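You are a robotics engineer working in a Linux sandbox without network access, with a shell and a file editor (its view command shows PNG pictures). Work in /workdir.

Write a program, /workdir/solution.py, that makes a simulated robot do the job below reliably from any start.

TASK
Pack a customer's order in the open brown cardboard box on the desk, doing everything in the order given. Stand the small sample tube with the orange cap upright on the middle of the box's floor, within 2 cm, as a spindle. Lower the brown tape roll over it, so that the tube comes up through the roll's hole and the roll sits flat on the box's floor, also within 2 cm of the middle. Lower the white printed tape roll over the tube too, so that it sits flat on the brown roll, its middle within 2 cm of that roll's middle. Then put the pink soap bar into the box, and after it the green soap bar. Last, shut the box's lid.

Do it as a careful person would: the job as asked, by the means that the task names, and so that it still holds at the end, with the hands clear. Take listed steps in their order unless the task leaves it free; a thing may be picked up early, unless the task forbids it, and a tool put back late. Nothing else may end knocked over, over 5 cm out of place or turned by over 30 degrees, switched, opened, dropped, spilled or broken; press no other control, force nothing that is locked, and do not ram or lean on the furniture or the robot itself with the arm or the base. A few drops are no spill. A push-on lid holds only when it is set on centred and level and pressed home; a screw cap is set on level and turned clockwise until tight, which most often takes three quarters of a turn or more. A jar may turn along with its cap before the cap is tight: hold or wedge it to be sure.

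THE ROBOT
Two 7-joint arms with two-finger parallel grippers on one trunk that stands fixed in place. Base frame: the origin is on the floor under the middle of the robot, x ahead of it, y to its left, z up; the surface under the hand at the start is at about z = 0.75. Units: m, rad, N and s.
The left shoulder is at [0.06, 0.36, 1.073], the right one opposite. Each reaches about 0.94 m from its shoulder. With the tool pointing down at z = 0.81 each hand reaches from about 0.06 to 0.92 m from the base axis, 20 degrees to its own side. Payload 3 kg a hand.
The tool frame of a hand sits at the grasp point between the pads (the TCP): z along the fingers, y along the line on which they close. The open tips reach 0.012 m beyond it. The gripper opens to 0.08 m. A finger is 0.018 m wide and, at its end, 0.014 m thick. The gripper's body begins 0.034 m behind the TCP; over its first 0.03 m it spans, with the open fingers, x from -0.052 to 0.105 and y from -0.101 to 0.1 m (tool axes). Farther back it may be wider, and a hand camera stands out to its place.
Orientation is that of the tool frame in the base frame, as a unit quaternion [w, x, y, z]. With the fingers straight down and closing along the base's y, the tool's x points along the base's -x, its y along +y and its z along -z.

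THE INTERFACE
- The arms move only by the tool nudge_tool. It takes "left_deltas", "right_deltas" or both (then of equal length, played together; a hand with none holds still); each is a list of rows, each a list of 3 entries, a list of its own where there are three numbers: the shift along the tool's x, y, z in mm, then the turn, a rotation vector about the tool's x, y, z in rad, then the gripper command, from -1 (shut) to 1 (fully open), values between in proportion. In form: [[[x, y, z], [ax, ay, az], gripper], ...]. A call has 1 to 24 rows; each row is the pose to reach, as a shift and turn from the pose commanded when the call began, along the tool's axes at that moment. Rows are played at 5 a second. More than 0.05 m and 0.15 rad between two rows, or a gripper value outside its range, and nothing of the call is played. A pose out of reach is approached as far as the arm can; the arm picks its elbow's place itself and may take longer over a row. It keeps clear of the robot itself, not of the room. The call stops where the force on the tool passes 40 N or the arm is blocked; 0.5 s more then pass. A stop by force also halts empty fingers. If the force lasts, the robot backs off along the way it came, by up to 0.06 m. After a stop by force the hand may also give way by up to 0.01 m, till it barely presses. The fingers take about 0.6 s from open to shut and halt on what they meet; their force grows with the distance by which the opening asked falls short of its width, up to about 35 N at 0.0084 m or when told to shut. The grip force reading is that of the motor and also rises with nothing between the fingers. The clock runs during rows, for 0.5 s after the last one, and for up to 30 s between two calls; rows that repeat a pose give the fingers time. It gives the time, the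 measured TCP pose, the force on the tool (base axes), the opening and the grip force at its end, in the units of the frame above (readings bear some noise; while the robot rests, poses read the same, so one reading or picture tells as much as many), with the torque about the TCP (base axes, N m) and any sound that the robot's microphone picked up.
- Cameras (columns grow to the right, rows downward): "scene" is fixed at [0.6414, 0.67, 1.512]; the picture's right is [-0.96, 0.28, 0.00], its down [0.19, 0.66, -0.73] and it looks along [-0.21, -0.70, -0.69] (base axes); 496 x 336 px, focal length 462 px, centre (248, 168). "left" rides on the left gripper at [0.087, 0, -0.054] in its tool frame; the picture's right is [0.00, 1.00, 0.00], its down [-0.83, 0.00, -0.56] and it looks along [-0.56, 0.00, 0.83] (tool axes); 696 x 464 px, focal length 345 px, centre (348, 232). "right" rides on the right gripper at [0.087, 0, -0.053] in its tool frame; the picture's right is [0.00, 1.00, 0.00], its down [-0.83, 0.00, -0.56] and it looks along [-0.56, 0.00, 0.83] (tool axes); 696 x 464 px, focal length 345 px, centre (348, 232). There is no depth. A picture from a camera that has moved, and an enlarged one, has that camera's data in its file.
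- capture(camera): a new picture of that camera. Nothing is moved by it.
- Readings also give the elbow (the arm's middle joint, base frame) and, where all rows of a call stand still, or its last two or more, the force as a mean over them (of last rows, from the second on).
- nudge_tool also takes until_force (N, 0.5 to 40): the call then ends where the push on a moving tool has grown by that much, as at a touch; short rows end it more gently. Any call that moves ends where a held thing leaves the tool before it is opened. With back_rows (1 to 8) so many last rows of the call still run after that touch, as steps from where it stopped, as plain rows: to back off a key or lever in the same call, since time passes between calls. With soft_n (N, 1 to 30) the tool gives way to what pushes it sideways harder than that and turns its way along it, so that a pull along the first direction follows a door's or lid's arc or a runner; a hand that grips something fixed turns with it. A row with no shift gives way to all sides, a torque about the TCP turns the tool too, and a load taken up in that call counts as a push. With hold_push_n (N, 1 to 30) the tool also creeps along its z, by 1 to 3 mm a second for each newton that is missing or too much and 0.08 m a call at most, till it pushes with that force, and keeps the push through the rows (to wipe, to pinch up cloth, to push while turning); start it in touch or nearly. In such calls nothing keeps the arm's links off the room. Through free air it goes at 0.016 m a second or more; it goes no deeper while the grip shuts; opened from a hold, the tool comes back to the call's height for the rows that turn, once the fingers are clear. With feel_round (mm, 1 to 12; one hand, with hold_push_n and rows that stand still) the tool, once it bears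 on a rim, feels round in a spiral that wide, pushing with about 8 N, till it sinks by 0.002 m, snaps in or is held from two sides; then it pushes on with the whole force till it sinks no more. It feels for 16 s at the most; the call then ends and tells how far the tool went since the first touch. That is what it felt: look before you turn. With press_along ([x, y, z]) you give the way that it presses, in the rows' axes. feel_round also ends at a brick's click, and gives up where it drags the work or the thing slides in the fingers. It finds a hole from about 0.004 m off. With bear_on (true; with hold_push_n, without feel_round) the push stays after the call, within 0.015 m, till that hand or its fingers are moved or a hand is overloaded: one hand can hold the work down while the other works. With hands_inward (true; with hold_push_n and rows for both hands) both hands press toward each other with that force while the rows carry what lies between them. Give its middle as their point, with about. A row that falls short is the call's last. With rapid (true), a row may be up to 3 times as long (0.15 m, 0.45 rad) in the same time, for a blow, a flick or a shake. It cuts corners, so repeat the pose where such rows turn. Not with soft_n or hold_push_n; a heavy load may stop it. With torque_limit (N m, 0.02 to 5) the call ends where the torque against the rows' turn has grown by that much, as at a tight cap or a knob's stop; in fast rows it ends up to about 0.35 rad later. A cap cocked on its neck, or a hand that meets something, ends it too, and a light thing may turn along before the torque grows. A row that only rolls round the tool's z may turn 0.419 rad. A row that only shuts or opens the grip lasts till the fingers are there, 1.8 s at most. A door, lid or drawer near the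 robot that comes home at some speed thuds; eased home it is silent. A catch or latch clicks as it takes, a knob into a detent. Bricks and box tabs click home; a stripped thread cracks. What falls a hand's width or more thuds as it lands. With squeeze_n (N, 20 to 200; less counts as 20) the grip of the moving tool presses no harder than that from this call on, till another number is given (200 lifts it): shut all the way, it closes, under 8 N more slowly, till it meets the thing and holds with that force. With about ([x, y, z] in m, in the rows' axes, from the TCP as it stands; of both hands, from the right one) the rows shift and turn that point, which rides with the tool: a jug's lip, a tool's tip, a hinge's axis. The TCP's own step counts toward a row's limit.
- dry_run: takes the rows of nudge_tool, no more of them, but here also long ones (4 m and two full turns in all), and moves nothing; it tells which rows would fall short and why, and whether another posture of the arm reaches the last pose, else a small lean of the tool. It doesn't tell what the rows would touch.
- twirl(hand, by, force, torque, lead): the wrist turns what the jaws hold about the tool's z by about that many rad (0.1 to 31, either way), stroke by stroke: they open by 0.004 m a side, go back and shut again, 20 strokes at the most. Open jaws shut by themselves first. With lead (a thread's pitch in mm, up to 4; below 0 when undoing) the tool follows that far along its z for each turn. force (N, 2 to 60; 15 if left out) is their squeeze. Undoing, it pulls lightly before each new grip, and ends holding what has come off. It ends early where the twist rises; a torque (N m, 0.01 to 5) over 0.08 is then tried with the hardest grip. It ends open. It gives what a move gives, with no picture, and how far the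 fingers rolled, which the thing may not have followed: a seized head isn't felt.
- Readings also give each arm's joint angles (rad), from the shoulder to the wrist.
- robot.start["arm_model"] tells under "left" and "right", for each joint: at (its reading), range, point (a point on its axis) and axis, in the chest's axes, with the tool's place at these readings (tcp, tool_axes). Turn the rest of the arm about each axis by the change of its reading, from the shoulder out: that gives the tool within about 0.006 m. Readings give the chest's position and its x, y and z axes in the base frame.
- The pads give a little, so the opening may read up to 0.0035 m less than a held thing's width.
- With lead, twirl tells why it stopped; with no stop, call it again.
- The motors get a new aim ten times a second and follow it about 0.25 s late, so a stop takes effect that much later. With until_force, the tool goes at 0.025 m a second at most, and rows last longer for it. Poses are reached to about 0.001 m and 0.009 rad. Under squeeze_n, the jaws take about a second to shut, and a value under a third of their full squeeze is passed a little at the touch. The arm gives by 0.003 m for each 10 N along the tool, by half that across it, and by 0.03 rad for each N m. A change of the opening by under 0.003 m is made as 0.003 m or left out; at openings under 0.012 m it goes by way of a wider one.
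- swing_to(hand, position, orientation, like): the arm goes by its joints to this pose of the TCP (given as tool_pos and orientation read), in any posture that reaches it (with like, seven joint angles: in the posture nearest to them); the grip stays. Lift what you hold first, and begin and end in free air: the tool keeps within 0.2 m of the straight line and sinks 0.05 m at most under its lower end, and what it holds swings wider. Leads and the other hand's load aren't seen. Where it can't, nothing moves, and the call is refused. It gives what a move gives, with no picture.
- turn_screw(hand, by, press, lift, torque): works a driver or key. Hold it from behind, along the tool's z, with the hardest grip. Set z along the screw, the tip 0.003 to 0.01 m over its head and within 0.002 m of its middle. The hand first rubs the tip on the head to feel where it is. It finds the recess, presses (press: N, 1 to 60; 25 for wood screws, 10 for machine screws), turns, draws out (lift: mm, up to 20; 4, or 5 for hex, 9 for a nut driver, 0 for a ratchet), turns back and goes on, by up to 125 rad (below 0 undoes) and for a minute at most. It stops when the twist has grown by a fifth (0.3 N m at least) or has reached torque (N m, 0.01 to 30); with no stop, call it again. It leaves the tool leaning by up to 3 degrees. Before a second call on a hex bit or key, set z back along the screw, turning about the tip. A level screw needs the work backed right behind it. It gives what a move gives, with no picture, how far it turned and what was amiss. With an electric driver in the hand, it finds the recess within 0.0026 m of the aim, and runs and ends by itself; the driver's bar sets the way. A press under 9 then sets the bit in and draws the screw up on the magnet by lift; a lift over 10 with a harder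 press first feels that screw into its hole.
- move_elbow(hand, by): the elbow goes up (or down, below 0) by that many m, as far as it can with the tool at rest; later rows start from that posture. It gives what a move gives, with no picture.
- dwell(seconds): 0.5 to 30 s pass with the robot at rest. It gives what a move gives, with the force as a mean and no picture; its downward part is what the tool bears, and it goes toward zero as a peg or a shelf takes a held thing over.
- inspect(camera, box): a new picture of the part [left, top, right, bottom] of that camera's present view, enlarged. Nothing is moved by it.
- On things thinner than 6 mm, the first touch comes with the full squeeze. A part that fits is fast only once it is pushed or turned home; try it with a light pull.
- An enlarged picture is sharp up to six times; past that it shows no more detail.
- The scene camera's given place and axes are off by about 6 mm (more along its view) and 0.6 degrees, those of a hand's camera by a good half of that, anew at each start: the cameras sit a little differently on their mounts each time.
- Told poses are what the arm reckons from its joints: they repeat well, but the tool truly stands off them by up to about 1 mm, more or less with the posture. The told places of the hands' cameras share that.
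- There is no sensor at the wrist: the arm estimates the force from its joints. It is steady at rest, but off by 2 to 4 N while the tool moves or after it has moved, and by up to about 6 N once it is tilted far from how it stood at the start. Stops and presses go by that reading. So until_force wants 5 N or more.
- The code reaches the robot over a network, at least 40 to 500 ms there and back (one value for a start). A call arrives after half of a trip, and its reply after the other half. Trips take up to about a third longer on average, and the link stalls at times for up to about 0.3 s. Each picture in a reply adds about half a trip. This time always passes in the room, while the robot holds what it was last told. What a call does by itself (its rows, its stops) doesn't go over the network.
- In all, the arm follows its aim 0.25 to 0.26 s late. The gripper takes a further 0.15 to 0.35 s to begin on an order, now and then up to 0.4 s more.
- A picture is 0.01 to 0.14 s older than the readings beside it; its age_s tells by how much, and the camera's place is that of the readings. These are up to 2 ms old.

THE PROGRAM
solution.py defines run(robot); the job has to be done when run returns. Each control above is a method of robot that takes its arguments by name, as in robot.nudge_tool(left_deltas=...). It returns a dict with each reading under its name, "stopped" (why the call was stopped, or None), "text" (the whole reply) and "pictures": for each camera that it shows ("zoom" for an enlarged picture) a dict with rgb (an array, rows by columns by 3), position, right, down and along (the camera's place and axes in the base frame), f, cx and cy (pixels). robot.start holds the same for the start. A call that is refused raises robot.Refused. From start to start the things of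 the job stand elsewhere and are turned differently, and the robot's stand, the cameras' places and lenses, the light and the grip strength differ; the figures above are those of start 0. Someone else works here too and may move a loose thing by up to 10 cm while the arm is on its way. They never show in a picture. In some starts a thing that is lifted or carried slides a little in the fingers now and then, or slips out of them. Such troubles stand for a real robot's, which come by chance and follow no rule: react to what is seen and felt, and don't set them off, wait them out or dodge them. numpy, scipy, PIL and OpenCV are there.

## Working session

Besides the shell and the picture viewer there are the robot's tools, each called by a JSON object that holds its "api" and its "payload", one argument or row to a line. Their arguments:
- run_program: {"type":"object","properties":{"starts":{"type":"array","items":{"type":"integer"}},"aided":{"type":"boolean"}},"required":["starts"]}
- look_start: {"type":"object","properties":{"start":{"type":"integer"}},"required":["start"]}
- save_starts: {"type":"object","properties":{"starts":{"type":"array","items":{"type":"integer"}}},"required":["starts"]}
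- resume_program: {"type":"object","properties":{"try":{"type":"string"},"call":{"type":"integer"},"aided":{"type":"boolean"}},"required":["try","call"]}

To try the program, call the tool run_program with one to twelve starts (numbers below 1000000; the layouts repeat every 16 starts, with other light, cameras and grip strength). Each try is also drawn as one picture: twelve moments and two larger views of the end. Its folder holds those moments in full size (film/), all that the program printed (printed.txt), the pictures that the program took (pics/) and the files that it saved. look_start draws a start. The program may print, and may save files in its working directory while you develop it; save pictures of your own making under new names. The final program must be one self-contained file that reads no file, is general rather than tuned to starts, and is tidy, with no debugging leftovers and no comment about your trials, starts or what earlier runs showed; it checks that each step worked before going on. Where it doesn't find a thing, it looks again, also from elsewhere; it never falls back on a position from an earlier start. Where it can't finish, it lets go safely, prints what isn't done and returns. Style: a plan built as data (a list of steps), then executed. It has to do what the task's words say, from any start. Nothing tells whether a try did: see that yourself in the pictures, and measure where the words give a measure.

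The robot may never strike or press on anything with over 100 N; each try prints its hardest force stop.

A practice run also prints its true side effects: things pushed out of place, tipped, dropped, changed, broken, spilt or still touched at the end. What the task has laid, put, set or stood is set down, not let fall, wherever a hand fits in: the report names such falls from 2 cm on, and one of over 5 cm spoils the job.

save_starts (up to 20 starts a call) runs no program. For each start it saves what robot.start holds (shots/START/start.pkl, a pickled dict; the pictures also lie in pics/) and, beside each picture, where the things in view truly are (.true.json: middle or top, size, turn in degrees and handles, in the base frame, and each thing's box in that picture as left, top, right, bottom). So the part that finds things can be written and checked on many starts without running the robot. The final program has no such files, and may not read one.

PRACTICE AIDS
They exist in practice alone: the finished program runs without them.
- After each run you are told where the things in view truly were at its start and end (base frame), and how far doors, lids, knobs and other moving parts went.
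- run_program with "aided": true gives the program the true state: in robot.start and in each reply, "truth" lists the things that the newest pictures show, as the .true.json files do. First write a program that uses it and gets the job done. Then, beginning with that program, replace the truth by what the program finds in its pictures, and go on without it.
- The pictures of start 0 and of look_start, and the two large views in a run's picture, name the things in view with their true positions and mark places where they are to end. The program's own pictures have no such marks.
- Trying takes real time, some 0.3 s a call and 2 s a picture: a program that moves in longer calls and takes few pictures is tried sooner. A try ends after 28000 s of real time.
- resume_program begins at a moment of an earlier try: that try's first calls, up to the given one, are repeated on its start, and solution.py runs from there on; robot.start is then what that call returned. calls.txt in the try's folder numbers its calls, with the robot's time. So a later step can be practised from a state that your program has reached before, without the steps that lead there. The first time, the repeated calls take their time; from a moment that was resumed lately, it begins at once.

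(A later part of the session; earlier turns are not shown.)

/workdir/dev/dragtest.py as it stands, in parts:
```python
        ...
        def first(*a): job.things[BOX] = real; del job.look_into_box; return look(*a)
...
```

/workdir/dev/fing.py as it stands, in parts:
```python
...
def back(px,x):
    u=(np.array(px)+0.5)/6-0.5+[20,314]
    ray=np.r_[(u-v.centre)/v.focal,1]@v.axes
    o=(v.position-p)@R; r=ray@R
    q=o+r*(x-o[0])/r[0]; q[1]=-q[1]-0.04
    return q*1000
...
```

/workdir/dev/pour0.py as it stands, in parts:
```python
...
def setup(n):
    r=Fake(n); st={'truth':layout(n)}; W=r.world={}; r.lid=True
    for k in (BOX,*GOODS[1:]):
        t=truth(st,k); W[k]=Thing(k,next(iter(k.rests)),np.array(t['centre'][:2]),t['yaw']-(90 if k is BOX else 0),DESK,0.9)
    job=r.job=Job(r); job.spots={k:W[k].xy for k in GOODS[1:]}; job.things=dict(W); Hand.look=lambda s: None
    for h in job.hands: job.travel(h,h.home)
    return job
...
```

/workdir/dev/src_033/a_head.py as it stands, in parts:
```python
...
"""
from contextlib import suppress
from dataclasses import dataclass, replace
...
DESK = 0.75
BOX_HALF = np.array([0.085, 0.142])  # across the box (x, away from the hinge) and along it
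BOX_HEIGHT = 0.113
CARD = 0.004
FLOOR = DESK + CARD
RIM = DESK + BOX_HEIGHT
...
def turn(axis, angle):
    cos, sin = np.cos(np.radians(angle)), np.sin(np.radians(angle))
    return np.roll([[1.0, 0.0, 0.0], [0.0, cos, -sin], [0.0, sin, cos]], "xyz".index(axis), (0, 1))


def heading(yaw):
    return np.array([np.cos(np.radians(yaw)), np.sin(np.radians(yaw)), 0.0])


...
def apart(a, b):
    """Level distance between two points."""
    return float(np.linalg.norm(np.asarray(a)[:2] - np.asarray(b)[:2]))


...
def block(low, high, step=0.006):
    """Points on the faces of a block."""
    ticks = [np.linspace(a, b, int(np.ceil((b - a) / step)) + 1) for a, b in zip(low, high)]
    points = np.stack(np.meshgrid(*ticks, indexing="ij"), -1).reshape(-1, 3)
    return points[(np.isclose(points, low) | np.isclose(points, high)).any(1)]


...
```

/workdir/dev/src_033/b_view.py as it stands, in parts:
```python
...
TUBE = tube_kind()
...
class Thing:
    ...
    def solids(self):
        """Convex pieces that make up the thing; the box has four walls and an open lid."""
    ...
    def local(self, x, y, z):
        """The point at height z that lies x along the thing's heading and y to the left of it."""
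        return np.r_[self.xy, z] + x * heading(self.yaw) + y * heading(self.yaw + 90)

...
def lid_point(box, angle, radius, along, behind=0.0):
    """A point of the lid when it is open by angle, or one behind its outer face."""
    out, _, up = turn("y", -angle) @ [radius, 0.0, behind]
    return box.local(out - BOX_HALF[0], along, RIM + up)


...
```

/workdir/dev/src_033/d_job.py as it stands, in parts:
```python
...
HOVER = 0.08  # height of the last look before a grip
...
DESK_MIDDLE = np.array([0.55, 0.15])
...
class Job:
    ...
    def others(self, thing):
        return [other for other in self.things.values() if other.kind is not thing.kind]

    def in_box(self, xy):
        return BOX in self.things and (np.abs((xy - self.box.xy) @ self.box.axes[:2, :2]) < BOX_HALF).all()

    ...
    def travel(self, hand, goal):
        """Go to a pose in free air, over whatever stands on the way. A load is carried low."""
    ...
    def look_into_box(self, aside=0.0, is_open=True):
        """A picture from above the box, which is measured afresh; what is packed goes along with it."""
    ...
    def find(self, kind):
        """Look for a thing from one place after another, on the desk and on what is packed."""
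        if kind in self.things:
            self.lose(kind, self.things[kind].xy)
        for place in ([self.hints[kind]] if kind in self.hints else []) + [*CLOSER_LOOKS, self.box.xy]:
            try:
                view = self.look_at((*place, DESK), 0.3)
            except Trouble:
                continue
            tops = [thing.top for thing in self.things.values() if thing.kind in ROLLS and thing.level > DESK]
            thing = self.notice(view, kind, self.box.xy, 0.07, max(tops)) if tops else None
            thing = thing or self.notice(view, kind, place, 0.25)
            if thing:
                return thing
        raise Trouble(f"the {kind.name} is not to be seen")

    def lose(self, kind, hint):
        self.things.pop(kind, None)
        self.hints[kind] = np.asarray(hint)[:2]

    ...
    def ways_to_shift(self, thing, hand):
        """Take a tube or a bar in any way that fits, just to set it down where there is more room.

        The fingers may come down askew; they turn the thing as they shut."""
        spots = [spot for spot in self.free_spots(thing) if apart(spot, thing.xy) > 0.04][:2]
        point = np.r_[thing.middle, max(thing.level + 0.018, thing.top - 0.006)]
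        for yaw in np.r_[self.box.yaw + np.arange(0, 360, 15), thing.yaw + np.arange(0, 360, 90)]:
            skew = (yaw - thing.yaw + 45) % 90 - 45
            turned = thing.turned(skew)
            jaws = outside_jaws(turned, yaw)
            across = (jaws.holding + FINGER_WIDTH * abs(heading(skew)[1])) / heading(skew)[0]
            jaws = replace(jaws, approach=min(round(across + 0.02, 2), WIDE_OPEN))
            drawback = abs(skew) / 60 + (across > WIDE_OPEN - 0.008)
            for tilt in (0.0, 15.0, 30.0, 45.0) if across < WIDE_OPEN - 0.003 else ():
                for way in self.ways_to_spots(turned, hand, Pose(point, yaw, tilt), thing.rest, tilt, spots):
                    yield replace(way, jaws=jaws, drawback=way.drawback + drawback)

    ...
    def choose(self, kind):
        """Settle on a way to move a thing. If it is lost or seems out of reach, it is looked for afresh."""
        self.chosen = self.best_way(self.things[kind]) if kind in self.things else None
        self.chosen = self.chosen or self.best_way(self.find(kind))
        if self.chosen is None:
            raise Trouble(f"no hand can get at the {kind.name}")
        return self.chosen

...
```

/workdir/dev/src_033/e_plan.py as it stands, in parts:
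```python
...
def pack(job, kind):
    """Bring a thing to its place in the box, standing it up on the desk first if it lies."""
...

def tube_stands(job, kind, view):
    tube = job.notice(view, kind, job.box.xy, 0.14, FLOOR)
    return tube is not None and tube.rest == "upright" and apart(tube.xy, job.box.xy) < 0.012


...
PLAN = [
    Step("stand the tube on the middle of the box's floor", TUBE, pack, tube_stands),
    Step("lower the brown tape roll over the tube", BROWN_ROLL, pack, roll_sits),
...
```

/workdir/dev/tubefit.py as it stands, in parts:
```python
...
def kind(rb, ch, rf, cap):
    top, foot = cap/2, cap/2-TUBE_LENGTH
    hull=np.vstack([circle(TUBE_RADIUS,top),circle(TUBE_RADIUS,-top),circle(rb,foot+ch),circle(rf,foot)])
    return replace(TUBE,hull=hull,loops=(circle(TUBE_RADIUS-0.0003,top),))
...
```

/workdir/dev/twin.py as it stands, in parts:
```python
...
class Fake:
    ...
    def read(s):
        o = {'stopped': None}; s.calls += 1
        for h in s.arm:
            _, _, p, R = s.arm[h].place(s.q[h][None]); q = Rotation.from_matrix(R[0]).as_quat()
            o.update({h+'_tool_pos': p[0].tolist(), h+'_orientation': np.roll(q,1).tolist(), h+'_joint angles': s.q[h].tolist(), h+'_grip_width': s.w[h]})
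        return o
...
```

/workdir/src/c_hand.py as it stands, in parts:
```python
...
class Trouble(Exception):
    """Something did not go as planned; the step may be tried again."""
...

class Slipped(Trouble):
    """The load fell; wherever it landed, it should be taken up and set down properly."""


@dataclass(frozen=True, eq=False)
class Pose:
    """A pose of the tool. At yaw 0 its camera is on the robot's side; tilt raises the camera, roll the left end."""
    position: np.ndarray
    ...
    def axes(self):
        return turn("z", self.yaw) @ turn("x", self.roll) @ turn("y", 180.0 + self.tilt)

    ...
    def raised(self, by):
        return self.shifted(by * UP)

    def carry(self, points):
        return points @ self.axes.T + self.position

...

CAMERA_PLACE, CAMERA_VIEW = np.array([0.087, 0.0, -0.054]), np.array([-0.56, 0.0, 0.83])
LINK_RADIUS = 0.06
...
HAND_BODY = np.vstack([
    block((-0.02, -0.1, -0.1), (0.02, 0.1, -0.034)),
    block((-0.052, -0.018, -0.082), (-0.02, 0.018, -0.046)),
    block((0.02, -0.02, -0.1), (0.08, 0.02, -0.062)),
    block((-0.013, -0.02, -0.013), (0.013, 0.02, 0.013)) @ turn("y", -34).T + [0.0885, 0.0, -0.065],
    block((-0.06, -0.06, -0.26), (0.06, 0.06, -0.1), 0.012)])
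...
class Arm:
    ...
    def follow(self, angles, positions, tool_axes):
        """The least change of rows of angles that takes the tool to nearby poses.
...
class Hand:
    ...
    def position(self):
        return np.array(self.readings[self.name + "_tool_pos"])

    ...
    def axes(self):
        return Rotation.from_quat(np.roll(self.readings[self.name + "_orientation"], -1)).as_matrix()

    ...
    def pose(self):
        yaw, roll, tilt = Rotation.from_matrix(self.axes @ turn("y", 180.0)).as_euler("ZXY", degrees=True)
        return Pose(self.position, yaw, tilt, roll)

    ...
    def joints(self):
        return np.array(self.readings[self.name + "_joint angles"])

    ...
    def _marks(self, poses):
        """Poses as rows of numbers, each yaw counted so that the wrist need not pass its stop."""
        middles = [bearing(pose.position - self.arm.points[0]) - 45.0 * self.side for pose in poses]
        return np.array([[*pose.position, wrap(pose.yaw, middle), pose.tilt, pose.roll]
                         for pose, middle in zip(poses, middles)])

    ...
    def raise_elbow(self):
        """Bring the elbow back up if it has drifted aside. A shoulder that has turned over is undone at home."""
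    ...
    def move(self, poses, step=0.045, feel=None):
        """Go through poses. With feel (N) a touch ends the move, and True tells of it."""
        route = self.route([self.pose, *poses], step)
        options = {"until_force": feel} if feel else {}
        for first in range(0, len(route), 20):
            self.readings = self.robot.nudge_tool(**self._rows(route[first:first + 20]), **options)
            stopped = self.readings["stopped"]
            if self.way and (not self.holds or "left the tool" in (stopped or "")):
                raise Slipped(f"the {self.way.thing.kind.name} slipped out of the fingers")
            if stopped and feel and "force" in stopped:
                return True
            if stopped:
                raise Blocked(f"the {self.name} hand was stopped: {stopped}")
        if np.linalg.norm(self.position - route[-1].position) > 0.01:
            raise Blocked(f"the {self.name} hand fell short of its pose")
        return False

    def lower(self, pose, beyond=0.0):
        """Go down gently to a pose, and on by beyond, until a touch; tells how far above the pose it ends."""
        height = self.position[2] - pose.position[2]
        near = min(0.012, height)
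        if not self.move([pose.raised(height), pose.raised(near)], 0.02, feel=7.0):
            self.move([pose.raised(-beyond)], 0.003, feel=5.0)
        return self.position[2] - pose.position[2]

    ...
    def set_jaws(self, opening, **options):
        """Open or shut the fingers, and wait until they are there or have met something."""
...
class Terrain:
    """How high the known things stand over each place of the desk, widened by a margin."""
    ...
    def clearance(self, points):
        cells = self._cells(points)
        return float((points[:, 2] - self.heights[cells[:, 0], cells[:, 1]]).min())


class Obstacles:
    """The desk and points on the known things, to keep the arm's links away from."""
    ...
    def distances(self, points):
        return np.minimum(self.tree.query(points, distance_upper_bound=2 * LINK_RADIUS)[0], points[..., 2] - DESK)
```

View /workdir/runs/037_start2/film.png

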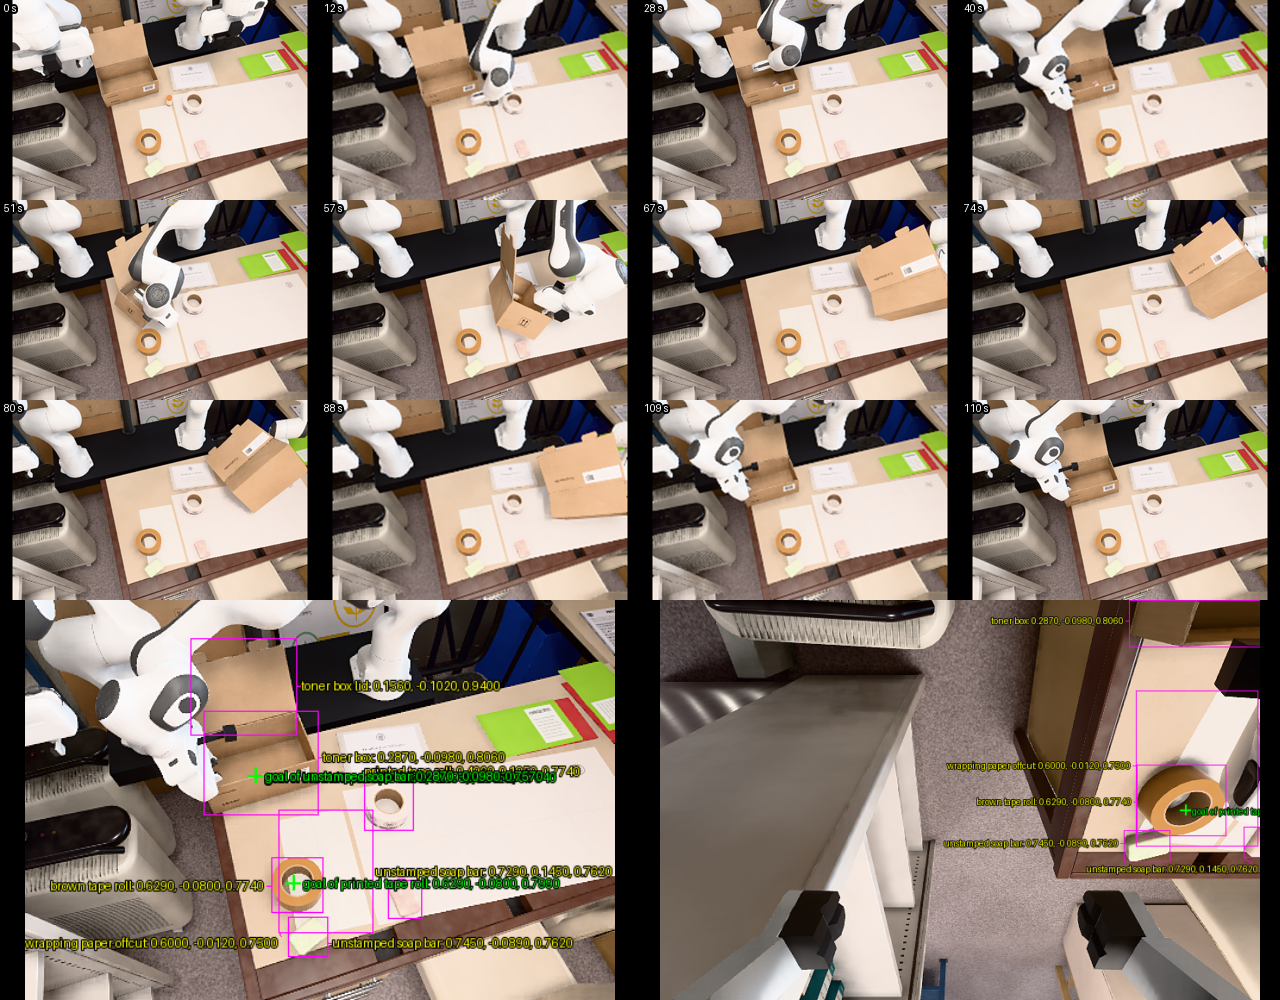

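```bash
cd /workdir && sed -n 30,62p runs/037_start2/calls.txt | cut -c1-150; ls runs/037_start2/pics | tail -30; sed -n 1,200p dev/twin.py | head -80
```

```text
30 61.7 s capture
31 62.4 s capture
32 65.8 s nudge_tool
33 66.3 s capture
34 67.0 s capture
35 69.0 s nudge_tool
36 69.6 s capture
37 70.3 s capture
38 72.2 s nudge_tool
39 72.8 s capture
40 73.5 s capture
41 75.5 s nudge_tool
42 75.9 s capture
43 76.7 s capture
44 78.4 s nudge_tool
45 78.9 s capture
46 79.6 s capture
47 81.3 s nudge_tool
48 81.8 s capture
49 82.6 s capture
50 88.0 s nudge_tool
51 93.0 s nudge_tool
52 98.0 s nudge_tool
53 102.2 s nudge_tool
54 103.6 s nudge_tool
55 105.5 s nudge_tool
56 107.2 s nudge_tool
57 108.6 s nudge_tool
58 109.1 s capture
59 109.8 s capture
039_scene.json
039_scene.png
041_left.json
041_left.png
042_scene.json
042_scene.png
044_left.json
044_left.png
045_scene.json
045_scene.png
047_left.json
047_left.png
048_scene.json
048_scene.png
050_left.json
050_left.png
051_scene.json
051_scene.png
053_left.json
053_left.png
054_scene.json
054_scene.png
056_left.json
056_left.png
057_scene.json
057_scene.png
069_left.json
069_left.png
071_scene.json
071_scene.png
"""Kinematic twin: runs the plan on true places with a modelled arm, to test the planning only."""
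import sys, json; sys.path.insert(0,'/workdir/dev')
import ev; from ev import *
np.set_printoptions(precision=2, suppress=True, linewidth=200)
VERB = '-v' in sys.argv
class Fake:
    class Refused(Exception): pass
    def __init__(s, n):
        s.start = pickle.load(open(f'/workdir/shots/{n%16}/start.pkl','rb'))
        s.arm = {h: Arm(s.start['arm_model'][h], s.start['chest position']) for h in ('left','right')}
        s.q = {h: np.array(s.start[h+'_joint angles']) for h in s.arm}; s.w = {h: 0.08 for h in s.arm}
        s.calls = 0; s.rows = 0; s.worst = dict(room=1, j3=0, nimble=1, spare=9, hand=1); s.where = {}; s.elbows = 0; s.swings = 0
    def read(s):
        o = {'stopped': None}; s.calls += 1
        for h in s.arm:
            _, _, p, R = s.arm[h].place(s.q[h][None]); q = Rotation.from_matrix(R[0]).as_quat()
            o.update({h+'_tool_pos': p[0].tolist(), h+'_orientation': np.roll(q,1).tolist(), h+'_joint angles': s.q[h].tolist(), h+'_grip_width': s.w[h]})
        return o
    def note(s, k, v, sign=1):
        if v*sign < s.worst[k]*sign: s.worst[k] = v; s.where[k] = s.calls
    def nudge_tool(s, until_force=None, squeeze_n=None, **kw):
        (k, rows), = kw.items(); h = k.split('_')[0]; arm = s.arm[h]
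        _, _, p, R = arm.place(s.q[h][None]); T = Obstacles(s.world.values()); T2 = Terrain([s.world[BOX]], 0.002, DESK)
        last = np.zeros(3), np.eye(3)
        for sh, rv, g in rows:
            s.rows += 1; M = Rotation.from_rotvec(rv).as_matrix()
            assert np.linalg.norm(np.array(sh)-last[0]) < 50 and Rotation.from_matrix(last[1].T@M).magnitude() < 0.15; last = np.array(sh), M
            q, miss, nim, links = arm.follow(s.q[h][None], p+R[0]@np.array(sh)/1000, R@M); s.q[h] = q[0]
            s.note('room', T.distances(links).min()-LINK_RADIUS); s.note('j3', abs(q[0,2]), -1); s.note('nimble', nim[0])
            s.note('spare', np.minimum(q-arm.limits[:,0], arm.limits[:,1]-q).min())
            if not s.lid: s.note('hand', T2.clearance(HAND_BODY@(R[0]@M).T+p[0]+R[0]@np.array(sh)/1000))
        hand = [x for x in s.job.hands if x.name == h][0]
        s.w[h] = hand.way.jaws.holding if hand.way else (g+1)/2*0.08
        return s.read()
    def dry_run(s, **kw): return {'text': 'every row is in reach'}
    def dwell(s, **kw): return s.read()
    def move_elbow(s, hand, by):
        arm = s.arm[hand]; q = s.q[hand][None].copy(); _, _, p, R = arm.place(q); s.elbows += 1
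        for _ in range(200):
            ax, pt, tcp, _ = arm.place(q); J = np.concatenate([np.cross(ax, tcp[:,None]-pt), ax], 2)[0]
            n = np.linalg.svd(J.T)[2][-1]; dz = (np.cross(ax[0,:3], pt[0,3]-pt[0,:3])[:,2]*n[:3]).sum()
            if abs(dz) < 0.004: break
            q = arm.follow(q+0.03*n*np.sign(dz), p, R)[0]
        if VERB: print('      elbow', hand, s.q[hand], '->', q[0])
        s.q[hand] = q[0]; return s.read()
    def swing_to(s, hand, position, orientation, like):
        s.swings += 1; q = np.array(like)[None]; arm = s.arm[hand]; p0 = arm.place(q)[2]
        for a in np.linspace(0,1,12): q = arm.follow(q, p0+(np.array(position)-p0)*a, q2R(orientation)[None])[0]
        s.q[hand] = q[0]; return s.read()
def layout(n):
    T = {}
    for f in sorted(glob.glob(f'/workdir/shots/{n%16}/**/*scene*.true.json', recursive=True)):
        d = json.load(open(f)); return d if isinstance(d, list) else d.get('things', d)
class Dummy:
    def support(s, pts, *a): return np.where(np.arange(108,135)==120, 1., 0.)
def trial(n):
    r = Fake(n); rng = np.random.default_rng(n); st = {'truth': layout(n)}; W = r.world = {}; r.lid = False
    for k in (BOX, *GOODS):
        t = truth(st, k); W[k] = Thing(k, next(iter(k.rests)), np.array(t['centre'][:2]), t['yaw']-(90 if k is BOX else 0), DESK, 0.9)
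    if n >= 16:
        for k in [GOODS[rng.integers(5)], SOAPS[rng.integers(2)]] + ([BOX] if rng.random() < 0.3 else []):
            for _ in range(100):
                t = replace(W[k], xy=W[k].xy+heading(rng.uniform(0,360))[:2]*rng.uniform(0.03,0.1 if k is not BOX else 0.05), yaw=W[k].yaw+(rng.uniform(-90,90) if k is not BOX else rng.uniform(-8,8)))
                if k is TUBE and rng.random() < 0.5: t = replace(t, rest='lying')
                if k in SOAPS and rng.random() < 0.15: t = replace(t, rest='on edge')
                foot = t.hull if k is not BOX else block([-.085,-.142,0],[.085,.142,0.01])@t.axes.T+t.position
                inbox = k is not BOX and (np.abs((t.xy-W[BOX].xy)@W[BOX].axes[:2,:2]) < BOX_HALF+0.01).all()
                if not inbox and t.xy[0] < 0.78 and t.xy[1] > -0.17 and (k is not BOX or t.xy[0] > 0.28) and Terrain([w for w in W.values() if w.kind is not k], 0.012, 0).clearance(foot*[1,1,0]) > -0.1: W[k] = t; break
    if VERB: print([(k.name[:5], t.rest, t.xy.round(3).tolist(), round(t.yaw)) for k, t in W.items()])
    job = r.job = Job(r)
    def search(view, kind, middle, reach, level=DESK, rests=None, by_colour=True):
        t = W[kind]; return replace(t, score=0.9) if apart(t.xy, middle) < reach and (not rests or t.rest in rests) else None
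    ev.search = search; ev.refine = lambda v, t, *a, **k: t; Hand.look = lambda s: Dummy()
    def lower(s, pose, beyond=0.0):
        s.move([pose.raised(s.position[2]-pose.position[2]), pose.raised(max(0, -beyond))], 0.02); return 0.0
    Hand.lower = lower; log = []
    def set_down(s, hand, goal, result):
        w = hand.way; log.append(f"{result.kind.name[0]}{hand.name[0].upper()}{w.grip.tilt:.0f}/{goal.tilt:.0f}")
        if VERB: print('  ', r.calls, result.kind.name, hand.name, w.grip.position, round(wrap(w.grip.yaw)), w.grip.tilt, '->', goal.position, round(wrap(goal.yaw)), goal.tilt, hand.joints)
        _sd(s, hand, goal, result); W[result.kind] = replace(result, score=0.9)
```

```bash
cd /workdir && cat > dev/pour3.py <<'EOF'
import sys; A=sys.argv[1:]; sys.argv=sys.argv[:1]
exec(open('/workdir/dev/pour0.py').read())
def frames_of(p):
    # (theta, alpha, net yaw, x, y) ; xy of the box's middle
    return [(0,-90,0,None,None),(12,-90,p['d1'],None,None),(45,-10,p['d2'],p['x2'],p['y2']),(78,-5,p['psi2']+5,p['x3'],p['y3']),(78,70,p['psi']-70,p['x4'],p['y4']),(112,70,p['psi']-70,p['x4'],p['y4']),(130,55,p['psi']-55,p['x4'],p['y4'])]
COUNTS=(3,8,7,9,4,3)
def route(job,terrain,p):
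    box=job.box; grip=Pose(box.local(0.083,p['gy'],RIM-0.005),box.yaw+270,p['t0']); C=np.r_[box.xy,DESK+0.056]
    shell=np.vstack([block((-.085,-.142,0),(.085,.142,.113),0.045)@box.axes.T+box.position,[lid_point(box,120,r,a) for r in (0.06,0.12,0.19) for a in np.linspace(-.142,.142,6)]])
    pts=np.vstack([shell,grip.carry(HAND_BODY[::25])]); F=np.array([[box.xy[i-3] if v is None else v for i,v in enumerate(f)] for f in frames_of(p)],float)
    rows=np.vstack([F[:1]]+[np.linspace(a,b,n+1)[1:] for a,b,n in zip(F,F[1:],COUNTS)]); P=[];AX=[];S=[];H=[]
    spout=box.local(.085,.142,RIM)
    for th,al,d,x,y in rows:
        R=turn('z',d)@Rotation.from_rotvec(heading(box.yaw+al+90)*np.radians(th)).as_matrix(); M=np.array([x,y,0.9]); M[2]+=0.012-terrain.clearance((pts-C)@R.T+M)
        P.append(R@(grip.position-C)+M); AX.append(R@grip.axes); S.append((shell-C)@R.T+M); H.append(R@(spout-C)+M)
    return grip,np.array(P),np.array(AX),np.array(S),np.array(H)
def score(job,terrain,ps):
    hand=job.hands[1]; R=[route(job,terrain,p) for p in ps]; n=len(ps); q=np.tile(hand.joints,(n,1))
    marks=np.stack([hand._marks([hand.pose,r[0].raised(0.08),r[0]]) for r in R],1); O=Obstacles(job.others(job.box))
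    W=dict(miss=np.zeros(n),nim=np.ones(n),spare=np.ones(n)*9,room=np.ones(n),boxroom=np.ones(n),j3=np.zeros(n),base=np.ones(n))
    def step(pos,ax):
        nonlocal q
        q,miss,nim,links=hand.arm.follow(q,pos,ax)
        W['miss']=np.maximum(W['miss'],miss); W['nim']=np.minimum(W['nim'],nim); W['j3']=np.maximum(W['j3'],abs(q[:,2]))
        W['spare']=np.minimum(W['spare'],np.minimum(q-hand.arm.limits[:,0],hand.arm.limits[:,1]-q).min(1)); W['room']=np.minimum(W['room'],O.distances(links).min(0)-LINK_RADIUS); return links
    for (a,b),cnt in zip(zip(marks,marks[1:]),(16,2)):
        for m in np.linspace(a,b,cnt+1)[1:]: step(m[:,:3],Rotation.from_euler('ZXY',m[:,[3,5,4]]+[0,0,180],degrees=True).as_matrix())
    for i in range(len(R[0][1])):
        links=step(np.array([r[1][i] for r in R]),np.array([r[2][i] for r in R])); S=np.array([r[3][i] for r in R])
        W['boxroom']=np.minimum(W['boxroom'],np.linalg.norm(links.transpose(1,0,2)[:,:,None]-S[:,None],axis=-1).min((1,2))-LINK_RADIUS)
        if i>3: W['base']=np.minimum(W['base'],S[:,:,0].min(1)-0.1)
        W['base']=np.minimum(W['base'],np.linalg.norm(S[:,:,:2]-[0.06,0.36],axis=2).min(1)-0.09)
    W['spout']=np.array([r[4][-4:,2].max()-DESK for r in R]); W['sx']=np.array([r[4][-2,0] for r in R]); W['sy']=np.array([r[4][-2,1] for r in R])
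    s=np.max([W['miss']/0.01,(0.07-W['nim'])/0.05,(0.5-W['spare'])/0.45,(0.06-W['room'])/0.055,(W['j3']-0.6)/0.8,(0.08-W['boxroom'])/0.07,(0.06-W['base'])/0.06,(W['spout']-0.02)/0.03,(0.45-W['sx'])/0.1,(W['sy']-0.5)/0.1],0)
    return s,W
K=dict(gy=(-0.11,0.0),t0=(0,35),d1=(0,30),d2=(20,130),psi2=(90,200),psi=(120,220),x2=(.3,.7),y2=(-.1,.3),x3=(.35,.75),y3=(0,.5),x4=(.45,.7),y4=(.35,.6))
if A:
    jobs=[setup(int(n)) for n in A]; T=[Terrain(j.others(j.box),0.015,DESK) for j in jobs]
    lo,hi=np.array(list(K.values())).T; rng=np.random.default_rng(0); mu,sd=(lo+hi)/2,(hi-lo)/3
    for it in range(12):
        X=np.clip(mu+sd*rng.normal(size=(100,len(lo))),lo,hi); X[0]=mu; ps=[dict(zip(K,x)) for x in X]
        res=[score(j,t,ps) for j,t in zip(jobs,T)]; s=np.mean([r[0] for r in res],0); o=np.argsort(s)
        mu=X[o[:15]].mean(0); sd=0.5*sd+0.6*X[o[:15]].std(0); b=o[0]
        print(it,'%.2f'%s[b],{k:round(float(v),2) for k,v in ps[b].items()},{k:round(float(v[b]),3) for k,v in res[0][1].items()},flush=True)
EOF
time python3 dev/pour3.py 2 9
```

```text
0 0.68 {'gy': -0.06, 't0': 17.5, 'd1': 15.0, 'd2': 75.0, 'psi2': 145.0, 'psi': 170.0, 'x2': 0.5, 'y2': 0.1, 'x3': 0.55, 'y3': 0.25, 'x4': 0.57, 'y4': 0.47} {'miss': 0.007, 'nim': 0.053, 'spare': 0.463, 'room': 0.092, 'boxroom': 0.052, 'j3': 0.442, 'base': 0.03, 'spout': 0.033, 'sx': 0.62, 'sy': 0.471}
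1 0.60 {'gy': -0.09, 't0': 25.03, 'd1': 14.0, 'd2': 72.67, 'psi2': 138.76, 'psi': 154.52, 'x2': 0.46, 'y2': 0.17, 'x3': 0.66, 'y3': 0.23, 'x4': 0.61, 'y4': 0.57} {'miss': 0.005, 'nim': 0.067, 'spare': 0.512, 'room': 0.11, 'boxroom': 0.046, 'j3': 0.454, 'base': 0.025, 'spout': 0.012, 'sx': 0.652, 'sy': 0.557}
2 0.67 {'gy': -0.07, 't0': 19.8, 'd1': 13.96, 'd2': 77.56, 'psi2': 127.68, 'psi': 167.93, 'x2': 0.4, 'y2': 0.16, 'x3': 0.59, 'y3': 0.19, 'x4': 0.59, 'y4': 0.47} {'miss': 0.007, 'nim': 0.056, 'spare': 0.493, 'room': 0.093, 'boxroom': 0.054, 'j3': 0.448, 'base': 0.018, 'spout': 0.017, 'sx': 0.633, 'sy': 0.462}
3 0.54 {'gy': -0.07, 't0': 14.15, 'd1': 26.16, 'd2': 71.04, 'psi2': 132.33, 'psi': 158.45, 'x2': 0.49, 'y2': 0.17, 'x3': 0.67, 'y3': 0.19, 'x4': 0.66, 'y4': 0.5} {'miss': 0.006, 'nim': 0.063, 'spare': 0.474, 'room': 0.085, 'boxroom': 0.063, 'j3': 0.443, 'base': 0.031, 'spout': 0.029, 'sx': 0.7, 'sy': 0.484}
4 0.59 {'gy': -0.1, 't0': 13.11, 'd1': 20.13, 'd2': 54.65, 'psi2': 121.16, 'psi': 157.24, 'x2': 0.42, 'y2': 0.09, 'x3': 0.67, 'y3': 0.09, 'x4': 0.62, 'y4': 0.44} {'miss': 0.006, 'nim': 0.064, 'spare': 0.478, 'room': 0.085, 'boxroom': 0.076, 'j3': 0.573, 'base': 0.021, 'spout': 0.013, 'sx': 0.66, 'sy': 0.428}
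5 0.54 {'gy': -0.04, 't0': 29.25, 'd1': 4.61, 'd2': 85.02, 'psi2': 131.95, 'psi': 163.19, 'x2': 0.49, 'y2': 0.22, 'x3': 0.68, 'y3': 0.35, 'x4': 0.67, 'y4': 0.44} {'miss': 0.006, 'nim': 0.065, 'spare': 0.516, 'room': 0.099, 'boxroom': 0.049, 'j3': 0.449, 'base': 0.031, 'spout': 0.012, 'sx': 0.717, 'sy': 0.435}
6 0.50 {'gy': -0.07, 't0': 22.31, 'd1': 30.0, 'd2': 72.94, 'psi2': 145.69, 'psi': 143.23, 'x2': 0.55, 'y2': 0.13, 'x3': 0.74, 'y3': 0.38, 'x4': 0.64, 'y4': 0.43} {'miss': 0.005, 'nim': 0.066, 'spare': 0.501, 'room': 0.091, 'boxroom': 0.053, 'j3': 0.45, 'base': 0.041, 'spout': 0.012, 'sx': 0.68, 'sy': 0.411}
7 0.53 {'gy': -0.07, 't0': 24.86, 'd1': 18.12, 'd2': 76.85, 'psi2': 128.69, 'psi': 163.01, 'x2': 0.46, 'y2': 0.12, 'x3': 0.65, 'y3': 0.23, 'x4': 0.62, 'y4': 0.48} {'miss': 0.006, 'nim': 0.066, 'spare': 0.507, 'room': 0.101, 'boxroom': 0.052, 'j3': 0.45, 'base': 0.026, 'spout': 0.012, 'sx': 0.667, 'sy': 0.467}
8 0.49 {'gy': -0.04, 't0': 31.03, 'd1': 27.6, 'd2': 80.83, 'psi2': 142.15, 'psi': 161.72, 'x2': 0.51, 'y2': 0.17, 'x3': 0.69, 'y3': 0.21, 'x4': 0.64, 'y4': 0.53} {'miss': 0.005, 'nim': 0.068, 'spare': 0.521, 'room': 0.101, 'boxroom': 0.051, 'j3': 0.449, 'base': 0.036, 'spout': 0.012, 'sx': 0.683, 'sy': 0.52}
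9 0.46 {'gy': -0.07, 't0': 25.94, 'd1': 30.0, 'd2': 78.79, 'psi2': 126.72, 'psi': 156.22, 'x2': 0.49, 'y2': 0.12, 'x3': 0.7, 'y3': 0.15, 'x4': 0.63, 'y4': 0.48} {'miss': 0.005, 'nim': 0.067, 'spare': 0.511, 'room': 0.103, 'boxroom': 0.056, 'j3': 0.45, 'base': 0.035, 'spout': 0.012, 'sx': 0.668, 'sy': 0.469}
10 0.48 {'gy': -0.07, 't0': 24.81, 'd1': 30.0, 'd2': 74.59, 'psi2': 122.22, 'psi': 161.34, 'x2': 0.48, 'y2': 0.16, 'x3': 0.68, 'y3': 0.18, 'x4': 0.62, 'y4': 0.51} {'miss': 0.005, 'nim': 0.067, 'spare': 0.508, 'room': 0.103, 'boxroom': 0.053, 'j3': 0.45, 'base': 0.033, 'spout': 0.012, 'sx': 0.659, 'sy': 0.499}
11 0.48 {'gy': -0.1, 't0': 27.61, 'd1': 30.0, 'd2': 78.39, 'psi2': 131.37, 'psi': 150.51, 'x2': 0.5, 'y2': 0.13, 'x3': 0.7, 'y3': 0.07, 'x4': 0.62, 'y4': 0.47} {'miss': 0.005, 'nim': 0.068, 'spare': 0.52, 'room': 0.124, 'boxroom': 0.069, 'j3': 0.6, 'base': 0.036, 'spout': 0.012, 'sx': 0.664, 'sy': 0.454}
real	0m35.281s
user	0m32.075s
sys	0m3.205s
```

```bash
cd /workdir && cp dev/src_033/c_hand.py src/c_hand.py && python3 - <<'EOF'
import re
p='src/c_hand.py'; s=open(p).read()
s=s.replace('''class Slipped(Trouble):
    """The load fell; wherever it landed, it should be taken up and set down properly."""
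''','''class Slipped(Trouble):
    """The load fell; wherever it landed, it should be taken up and set down properly."""


class OutOfReach(Trouble):
    """A thing is not to be seen, or no hand can get at it."""
''')
s=s.replace('''CAMERA_PLACE, CAMERA_VIEW =''','''Frame = namedtuple("Frame", "position axes")  # a pose of the tool that may be turned in any way

CAMERA_PLACE, CAMERA_VIEW =''')
s=s.replace('''        """Go through poses. With feel (N) a touch ends the move, and True tells of it."""
        route = self.route([self.pose, *poses], step)
        options''','''        """Go through poses. With feel (N) a touch ends the move, and True tells of it."""
        return self.play(self.route([self.pose, *poses], step), feel)

    def play(self, route, feel=None):
        """As move, along a route whose poses are a short step apart."""
        options''')
open(p,'w').write(s)
p='src/a_head.py'; s=open(p).read()
s=s.replace("from contextlib import suppress","from collections import namedtuple\nfrom contextlib import suppress")
open(p,'w').write(s)
p='src/d_job.py'; s=open(p).read()
s=s.replace('raise Trouble(f"the {kind.name} is not to be seen")','raise OutOfReach(f"the {kind.name} is not to be seen")')
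s=s.replace('raise Trouble(f"no hand can get at the {kind.name}")','raise OutOfReach(f"no hand can get at the {kind.name}")')
s=s.replace('''        point = np.r_[thing.middle, max(thing.level + 0.018, thing.top - 0.006)]
''','''        depth = -0.003 if thing.level == FLOOR and thing.rest == "upright" else 0.006  # stay over the box's rim
        point = np.r_[thing.middle, max(thing.level + 0.018, thing.top - depth)]
''')
open(p,'w').write(s)
p='src/e_plan.py'; s=open(p).read()
s=s.replace('''def tube_stands(job, kind, view):''','''# To tip the tube out, the box is swung so that the tube comes to lie along the front wall. Then it leaves by
# the front left corner end first, and does not roll away. Each row: rows to get there, the box's lean, the side
# it leans to (0 is the front, 90 the left), its turn, its share of the way to the spot, its height over the desk.
TIPPING = np.array([(0, 0, -90, 0, 0.0, 0.0), (4, 0, -90, 0, 0.0, 0.065), (7, 12, -90, 20, 0.1, 0.065),
                    (18, 45, -10, 78, 0.5, 0.065), (14, 78, -5, 135, 0.75, 0.065), (20, 78, 70, 88, 1.0, 0.065),
                    (5, 90, 70, 88, 1.0, 0.012), (14, 112, 70, 88, 1.0, 0.012), (14, 130, 55, 103, 1.0, 0.012)])
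TIPPING_SPOTS = ((0.63, 0.47), (0.63, 0.56))


def tipping_route(job, grip, spot):
    """The tool's way while it holds the box and tips it over a spot; None if a thing is in that way."""
    box, terrain = job.box, Terrain(job.others(job.box), 0.015, 0.0)
    shell = block(np.r_[-BOX_HALF, 0.0], np.r_[BOX_HALF, BOX_HEIGHT], 0.02) @ box.axes.T + box.position
    points = np.vstack([shell, *box.solids(), grip.carry(HAND_BODY)]) - box.position
    route = []
    for start, end in zip(TIPPING, TIPPING[1:]):
        for _, lean, side, yaw, share, height in np.linspace(start, end, int(end[0]) + 1)[1:]:
            axes = turn("z", yaw + box.yaw + side) @ turn("y", lean) @ turn("z", -box.yaw - side)
            turned = points @ axes.T
            middle = np.r_[box.xy + share * (spot - box.xy), DESK + height - turned[:, 2].min()]
            if route and terrain.clearance(turned + middle) < 0.005:
                return None
            route.append(Frame(axes @ (grip.position - box.position) + middle, axes @ grip.axes))
    return route


def tip_out(job):
    """Take the box by its front wall, tip the tube out onto the desk, and set the box back."""
    job.look_into_box()
    job.lose(TUBE, job.box.xy)
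    box, hand = job.box, job.hands[1]
    grip = Pose(box.local(BOX_HALF[0] - CARD / 2, -0.08, RIM - 0.006), box.yaw - 90, 25.0)
    for spot in TIPPING_SPOTS:
        route = tipping_route(job, grip, spot)
        if route:
            break
    else:
        raise Trouble("there is no room to tip the box")
    hand.opening = 0.03
    job.travel(hand, grip.raised(HOVER))
    hand.raise_elbow()
    try:
        if hand.lower(grip) > 0.004:
            raise Trouble("the fingers did not get round the box's wall")
        hand.set_jaws(0.0, squeeze_n=200.0)
        if hand.width < CARD / 2:
            raise Trouble("the fingers missed the box's wall")
        job.lose(TUBE, spot)
        try:
            hand.play(route + route[-1:] * 5)
        finally:
            reached = np.argmin([np.linalg.norm(frame.axes - hand.axes) for frame in route])
            hand.play(route[reached::-1])
            hand.lower(grip)
    finally:
        hand.set_jaws(0.03)
        hand.move([hand.pose.raised(HOVER)])
    job.look_into_box()


def pack_tube(job, kind):
    """The hand does not reach the box's floor, so a tube that has fallen there is tipped out first."""
    try:
        pack(job, kind)
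    except OutOfReach:
        place = job.things[kind].xy if kind in job.things else job.hints.get(kind, DESK_MIDDLE)
        if not job.in_box(place) or any(job.things[other].level > DESK for other in job.things if other is not kind):
            raise
        tip_out(job)
        pack(job, kind)


def tube_stands(job, kind, view):''')
s=s.replace("TUBE, pack, tube_stands","TUBE, pack_tube, tube_stands")
open(p,'w').write(s)
EOF
./build.sh
cat > dev/pour4.py <<'EOF'
import sys; A=sys.argv[1:]; sys.argv=sys.argv[:1]
exec(open('/workdir/dev/pour0.py').read())
for n in map(int,A):
    job=setup(n); box=job.box; hand=job.hands[1]
    grip = Pose(box.local(BOX_HALF[0] - CARD / 2, -0.08, RIM - 0.006), box.yaw - 90, 25.0)
    for spot in TIPPING_SPOTS:
        route=tipping_route(job,grip,spot)
        if not route: print(n,spot,'blocked'); continue
        job.travel(hand,hand.home); job.travel(hand,grip.raised(HOVER)); hand.raise_elbow(); hand.move([grip]); q=hand.joints[None]
        shell=(np.vstack([block(np.r_[-BOX_HALF, 0.0], np.r_[BOX_HALF, BOX_HEIGHT], 0.02) @ box.axes.T + box.position,*box.solids()])-grip.position)@grip.axes; W=[]
        for a,f in zip([grip]+route,route):
            q0=q; q,miss,nim,links=hand.arm.follow(q,f.position[None],f.axes[None]); S=shell@f.axes.T+f.position
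            W.append((-np.linalg.norm(f.position-a.position),-Rotation.from_matrix(a.axes.T@f.axes).magnitude(),-abs(q-q0).max(),nim[0],np.minimum(q-hand.arm.limits[:,0],hand.arm.limits[:,1]-q).min(),np.linalg.norm(links[:,0][:,None]-S,axis=-1).min()-LINK_RADIUS,links[...,2].min()-LINK_RADIUS-DESK,np.linalg.norm(S[:,:2]-[0.06,0.36],axis=1).min()-0.09,S[:,0].min()))
        print(n,spot,box.xy,len(route),np.round(np.min(W,0),3).tolist(),np.argmin(W,0))
EOF
python3 dev/pour4.py 0 1 2 3 4 5 6 7 8 9 10 11 12 13 14 15
```

```text
1476 solution.py
0 (0.63, 0.47) [ 0.29 -0.1 ] 96 [-0.025, -0.1, -0.086, 0.074, 0.694, 0.024, 0.124, 0.104, 0.102] [19 28 63 62 76 53 94 52  4]
0 (0.63, 0.56) [ 0.29 -0.1 ] 96 [-0.027, -0.1, -0.071, 0.084, 0.902, -0.024, 0.118, 0.12, 0.102] [19 28 63 62 95 38 95 53  4]
1 (0.63, 0.47) [ 0.29 -0.1 ] 96 [-0.025, -0.1, -0.087, 0.067, 0.69, 0.011, 0.122, 0.104, 0.102] [19 28 63 62 77 37 94 52  4]
1 (0.63, 0.56) [ 0.29 -0.1 ] 96 [-0.027, -0.1, -0.071, 0.085, 0.905, -0.021, 0.118, 0.12, 0.102] [19 28 63 62 95 38 95 53  4]
2 (0.63, 0.47) [ 0.29 -0.1 ] 96 [-0.025, -0.1, -0.087, 0.067, 0.689, 0.01, 0.122, 0.104, 0.102] [19 28 63 62 77 37 94 52  4]
2 (0.63, 0.56) [ 0.29 -0.1 ] 96 [-0.027, -0.1, -0.071, 0.084, 0.904, -0.023, 0.118, 0.12, 0.102] [19 28 63 62 95 38 95 53  4]
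3 (0.63, 0.47) [ 0.31 -0.03] 96 [-0.024, -0.1, -0.083, 0.072, 0.727, -0.003, 0.122, 0.107, 0.13] [19 28 63 62 76 37 94 53  5]
3 (0.63, 0.56) [ 0.31 -0.03] 96 [-0.026, -0.1, -0.068, 0.09, 0.89, -0.031, 0.117, 0.129, 0.13] [19 28 63 62 95 38 95 54  5]
4 (0.63, 0.47) [ 0.35 -0.14] 96 [-0.026, -0.1, -0.231, 0.0, -1.646, -0.053, -0.014, 0.113, 0.16] [19 28 18 16 72 32 74 53  5]
4 (0.63, 0.56) [ 0.35 -0.14] 96 [-0.028, -0.1, -0.075, 0.041, 0.682, 0.021, 0.12, 0.123, 0.16] [19 28 63 14 13 56 95 53  5]
5 (0.63, 0.47) blocked
5 (0.63, 0.56) [ 0.34 -0.14] 96 [-0.028, -0.1, -0.074, 0.056, 0.77, 0.013, 0.119, 0.122, 0.148] [19 28 63 14 13 55 95 53  4]
6 (0.63, 0.47) [ 0.29 -0.1 ] 96 [-0.025, -0.1, -0.087, 0.067, 0.691, 0.011, 0.122, 0.104, 0.102] [19 28 63 62 77 37 94 52  4]
6 (0.63, 0.56) [ 0.29 -0.1 ] 96 [-0.027, -0.1, -0.071, 0.085, 0.905, -0.021, 0.118, 0.12, 0.102] [19 28 63 62 95 38 95 53  4]
7 (0.63, 0.47) [ 0.32 -0.05] 96 [-0.024, -0.1, -0.08, 0.08, 0.766, 0.018, 0.122, 0.107, 0.132] [19 28 63 62 74 54 94 54  0]
7 (0.63, 0.56) [ 0.32 -0.05] 96 [-0.026, -0.1, -0.065, 0.09, 0.866, -0.036, 0.116, 0.132, 0.132] [19 28 63 20 95 39 95 54  0]
8 (0.63, 0.47) [ 0.29 -0.1 ] 96 [-0.025, -0.1, -0.086, 0.074, 0.695, 0.025, 0.124, 0.104, 0.102] [19 28 63 62 76 53 94 52  4]
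8 (0.63, 0.56) [ 0.29 -0.1 ] 96 [-0.027, -0.1, -0.071, 0.084, 0.903, -0.023, 0.118, 0.12, 0.102] [19 28 63 62 95 38 95 53  4]
9 (0.63, 0.47) [ 0.31 -0.1 ] 96 [-0.026, -0.1, -0.078, 0.071, 0.784, 0.019, 0.122, 0.106, 0.124] [19 28 63 17 74 55 94 54  0]
9 (0.63, 0.56) [ 0.31 -0.1 ] 96 [-0.027, -0.1, -0.064, 0.082, 0.854, -0.034, 0.116, 0.132, 0.124] [20 28 63 17 95 39 95 54  0]
10 (0.63, 0.47) [ 0.29 -0.1 ] 96 [-0.025, -0.1, -0.086, 0.074, 0.693, 0.023, 0.124, 0.104, 0.102] [19 28 63 62 76 53 94 52  4]
10 (0.63, 0.56) [ 0.29 -0.1 ] 96 [-0.027, -0.1, -0.071, 0.084, 0.902, -0.024, 0.118, 0.12, 0.102] [19 28 63 62 95 38 95 53  4]
11 (0.63, 0.47) [ 0.29 -0.1 ] 96 [-0.025, -0.1, -0.086, 0.074, 0.695, 0.024, 0.124, 0.104, 0.102] [19 28 63 62 76 53 94 52  4]
11 (0.63, 0.56) [ 0.29 -0.1 ] 96 [-0.027, -0.1, -0.071, 0.084, 0.902, -0.025, 0.118, 0.12, 0.102] [19 28 63 62 95 38 95 53  4]
12 (0.63, 0.47) [ 0.29 -0.1 ] 96 [-0.025, -0.1, -0.086, 0.073, 0.693, 0.021, 0.123, 0.104, 0.102] [19 28 63 62 76 53 94 52  4]
12 (0.63, 0.56) [ 0.29 -0.1 ] 96 [-0.027, -0.1, -0.073, 0.091, 0.915, 0.01, 0.119, 0.12, 0.102] [19 28 63 62 74 38 95 53  4]
13 (0.63, 0.47) [ 0.29 -0.1 ] 96 [-0.025, -0.1, -0.086, 0.073, 0.694, 0.022, 0.123, 0.104, 0.102] [19 28 63 62 76 53 94 52  4]
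13 (0.63, 0.56) [ 0.29 -0.1 ] 96 [-0.027, -0.1, -0.073, 0.091, 0.915, 0.012, 0.119, 0.12, 0.102] [19 28 63 62 74 55 95 53  4]
14 (0.63, 0.47) [ 0.29 -0.1 ] 96 [-0.025, -0.1, -0.086, 0.073, 0.693, 0.022, 0.124, 0.104, 0.102] [19 28 63 62 76 53 94 52  4]
14 (0.63, 0.56) [ 0.29 -0.1 ] 96 [-0.027, -0.1, -0.073, 0.091, 0.914, 0.013, 0.119, 0.12, 0.102] [19 28 63 62 74 55 95 53  4]
15 (0.63, 0.47) blocked
15 (0.63, 0.56) [ 0.29 -0.1 ] 96 [-0.027, -0.1, -0.073, 0.091, 0.915, 0.013, 0.119, 0.12, 0.102] [19 28 63 62 73 55 95 53  4]
```

```bash
cd /workdir && python3 - <<'EOF'
s=open('dev/pour3.py').read()
s=s.replace("""    return [(0,-90,0,None,None),(12,-90,p['d1'],None,None),(45,-10,p['d2'],p['x2'],p['y2']),(78,-5,p['psi2']+5,p['x3'],p['y3']),(78,70,p['psi']-70,p['x4'],p['y4']),(112,70,p['psi']-70,p['x4'],p['y4']),(130,55,p['psi']-55,p['x4'],p['y4'])]
COUNTS=(3,8,7,9,4,3)""","""    return [(0,-90,0,None,None,0.065),(12,-90,p['d1'],p['x1'],p['y1'],.065),(45,-10,p['d2'],p['x2'],p['y2'],.065),(78,-5,p['psi2']+5,p['x3'],p['y3'],.065),(78,70,p['psi']-70,p['x4'],p['y4'],.065),(90,70,p['psi']-70,p['x4'],p['y4'],.012),(112,70,p['psi']-70,p['x4'],p['y4'],.012),(130,55,p['psi']-55,p['x4'],p['y4'],.012)]
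COUNTS=(5,9,8,10,2,3,3)""")
s=s.replace("for th,al,d,x,y in rows:","for th,al,d,x,y,gap in rows:").replace("M[2]+=0.012-terrain.clearance((pts-C)@R.T+M)","M[2]+=gap+DESK-((pts-C)@R.T+M)[:,2].min()")
s=s.replace("W['spout']=","W['free']=np.array([terrain.tree.query(r[3][-9:].reshape(-1,3))[0].min() for r in R]); W['spout']=")
s=s.replace("(W['sy']-0.5)/0.1]","(W['sy']-0.58)/0.1,(0.1-W['free'])/0.08]").replace("(16,2)","(24,3)")
s=s.replace("T=[Terrain(j.others(j.box),0.015,DESK) for j in jobs]","T=[Obstacles(j.others(j.box)) for j in jobs]")
s=s.replace("K=dict(gy=(-0.11,0.0),t0=(0,35),d1=(0,30),","K=dict(gy=(-0.11,0.03),t0=(0,35),d1=(0,50),x1=(.28,.45),y1=(-.1,.1),").replace("y4=(.35,.6)","y4=(.45,.7)").replace("range(12)","range(14)").replace("s=np.mean([r[0] for r in res],0)","s=np.max([r[0] for r in res],0)+0.3*np.mean([r[0] for r in res],0)")
s=s.replace("{k:round(float(v[b]),3) for k,v in res[0][1].items()}","{k:round(float((max if k in ('miss','j3','spout') else min)(r[1][k][b] for r in res)),3) for k in res[0][1]}")
open('dev/pour3.py','w').write(s)
EOF
time python3 dev/pour3.py 1 3 4 5 15
```

```text
Traceback (most recent call last):
  File "/workdir/dev/pour3.py", line 42, in <module>
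    res=[score(j,t,ps) for j,t in zip(jobs,T)]; s=np.max([r[0] for r in res],0)+0.3*np.mean([r[0] for r in res],0); o=np.argsort(s)
         ~~~~~^^^^^^^^
  File "/workdir/dev/pour3.py", line 27, in score
    for m in np.linspace(a,b,cnt+1)[1:]: step(m[:,:3],Rotation.from_euler('ZXY',m[:,[3,5,4]]+[0,0,180],degrees=True).as_matrix())
                                                                                ~^^^^^^^^^^^
IndexError: index 5 is out of bounds for axis 1 with size 5

real	0m1.994s
user	0m2.054s
sys	0m0.136s
```

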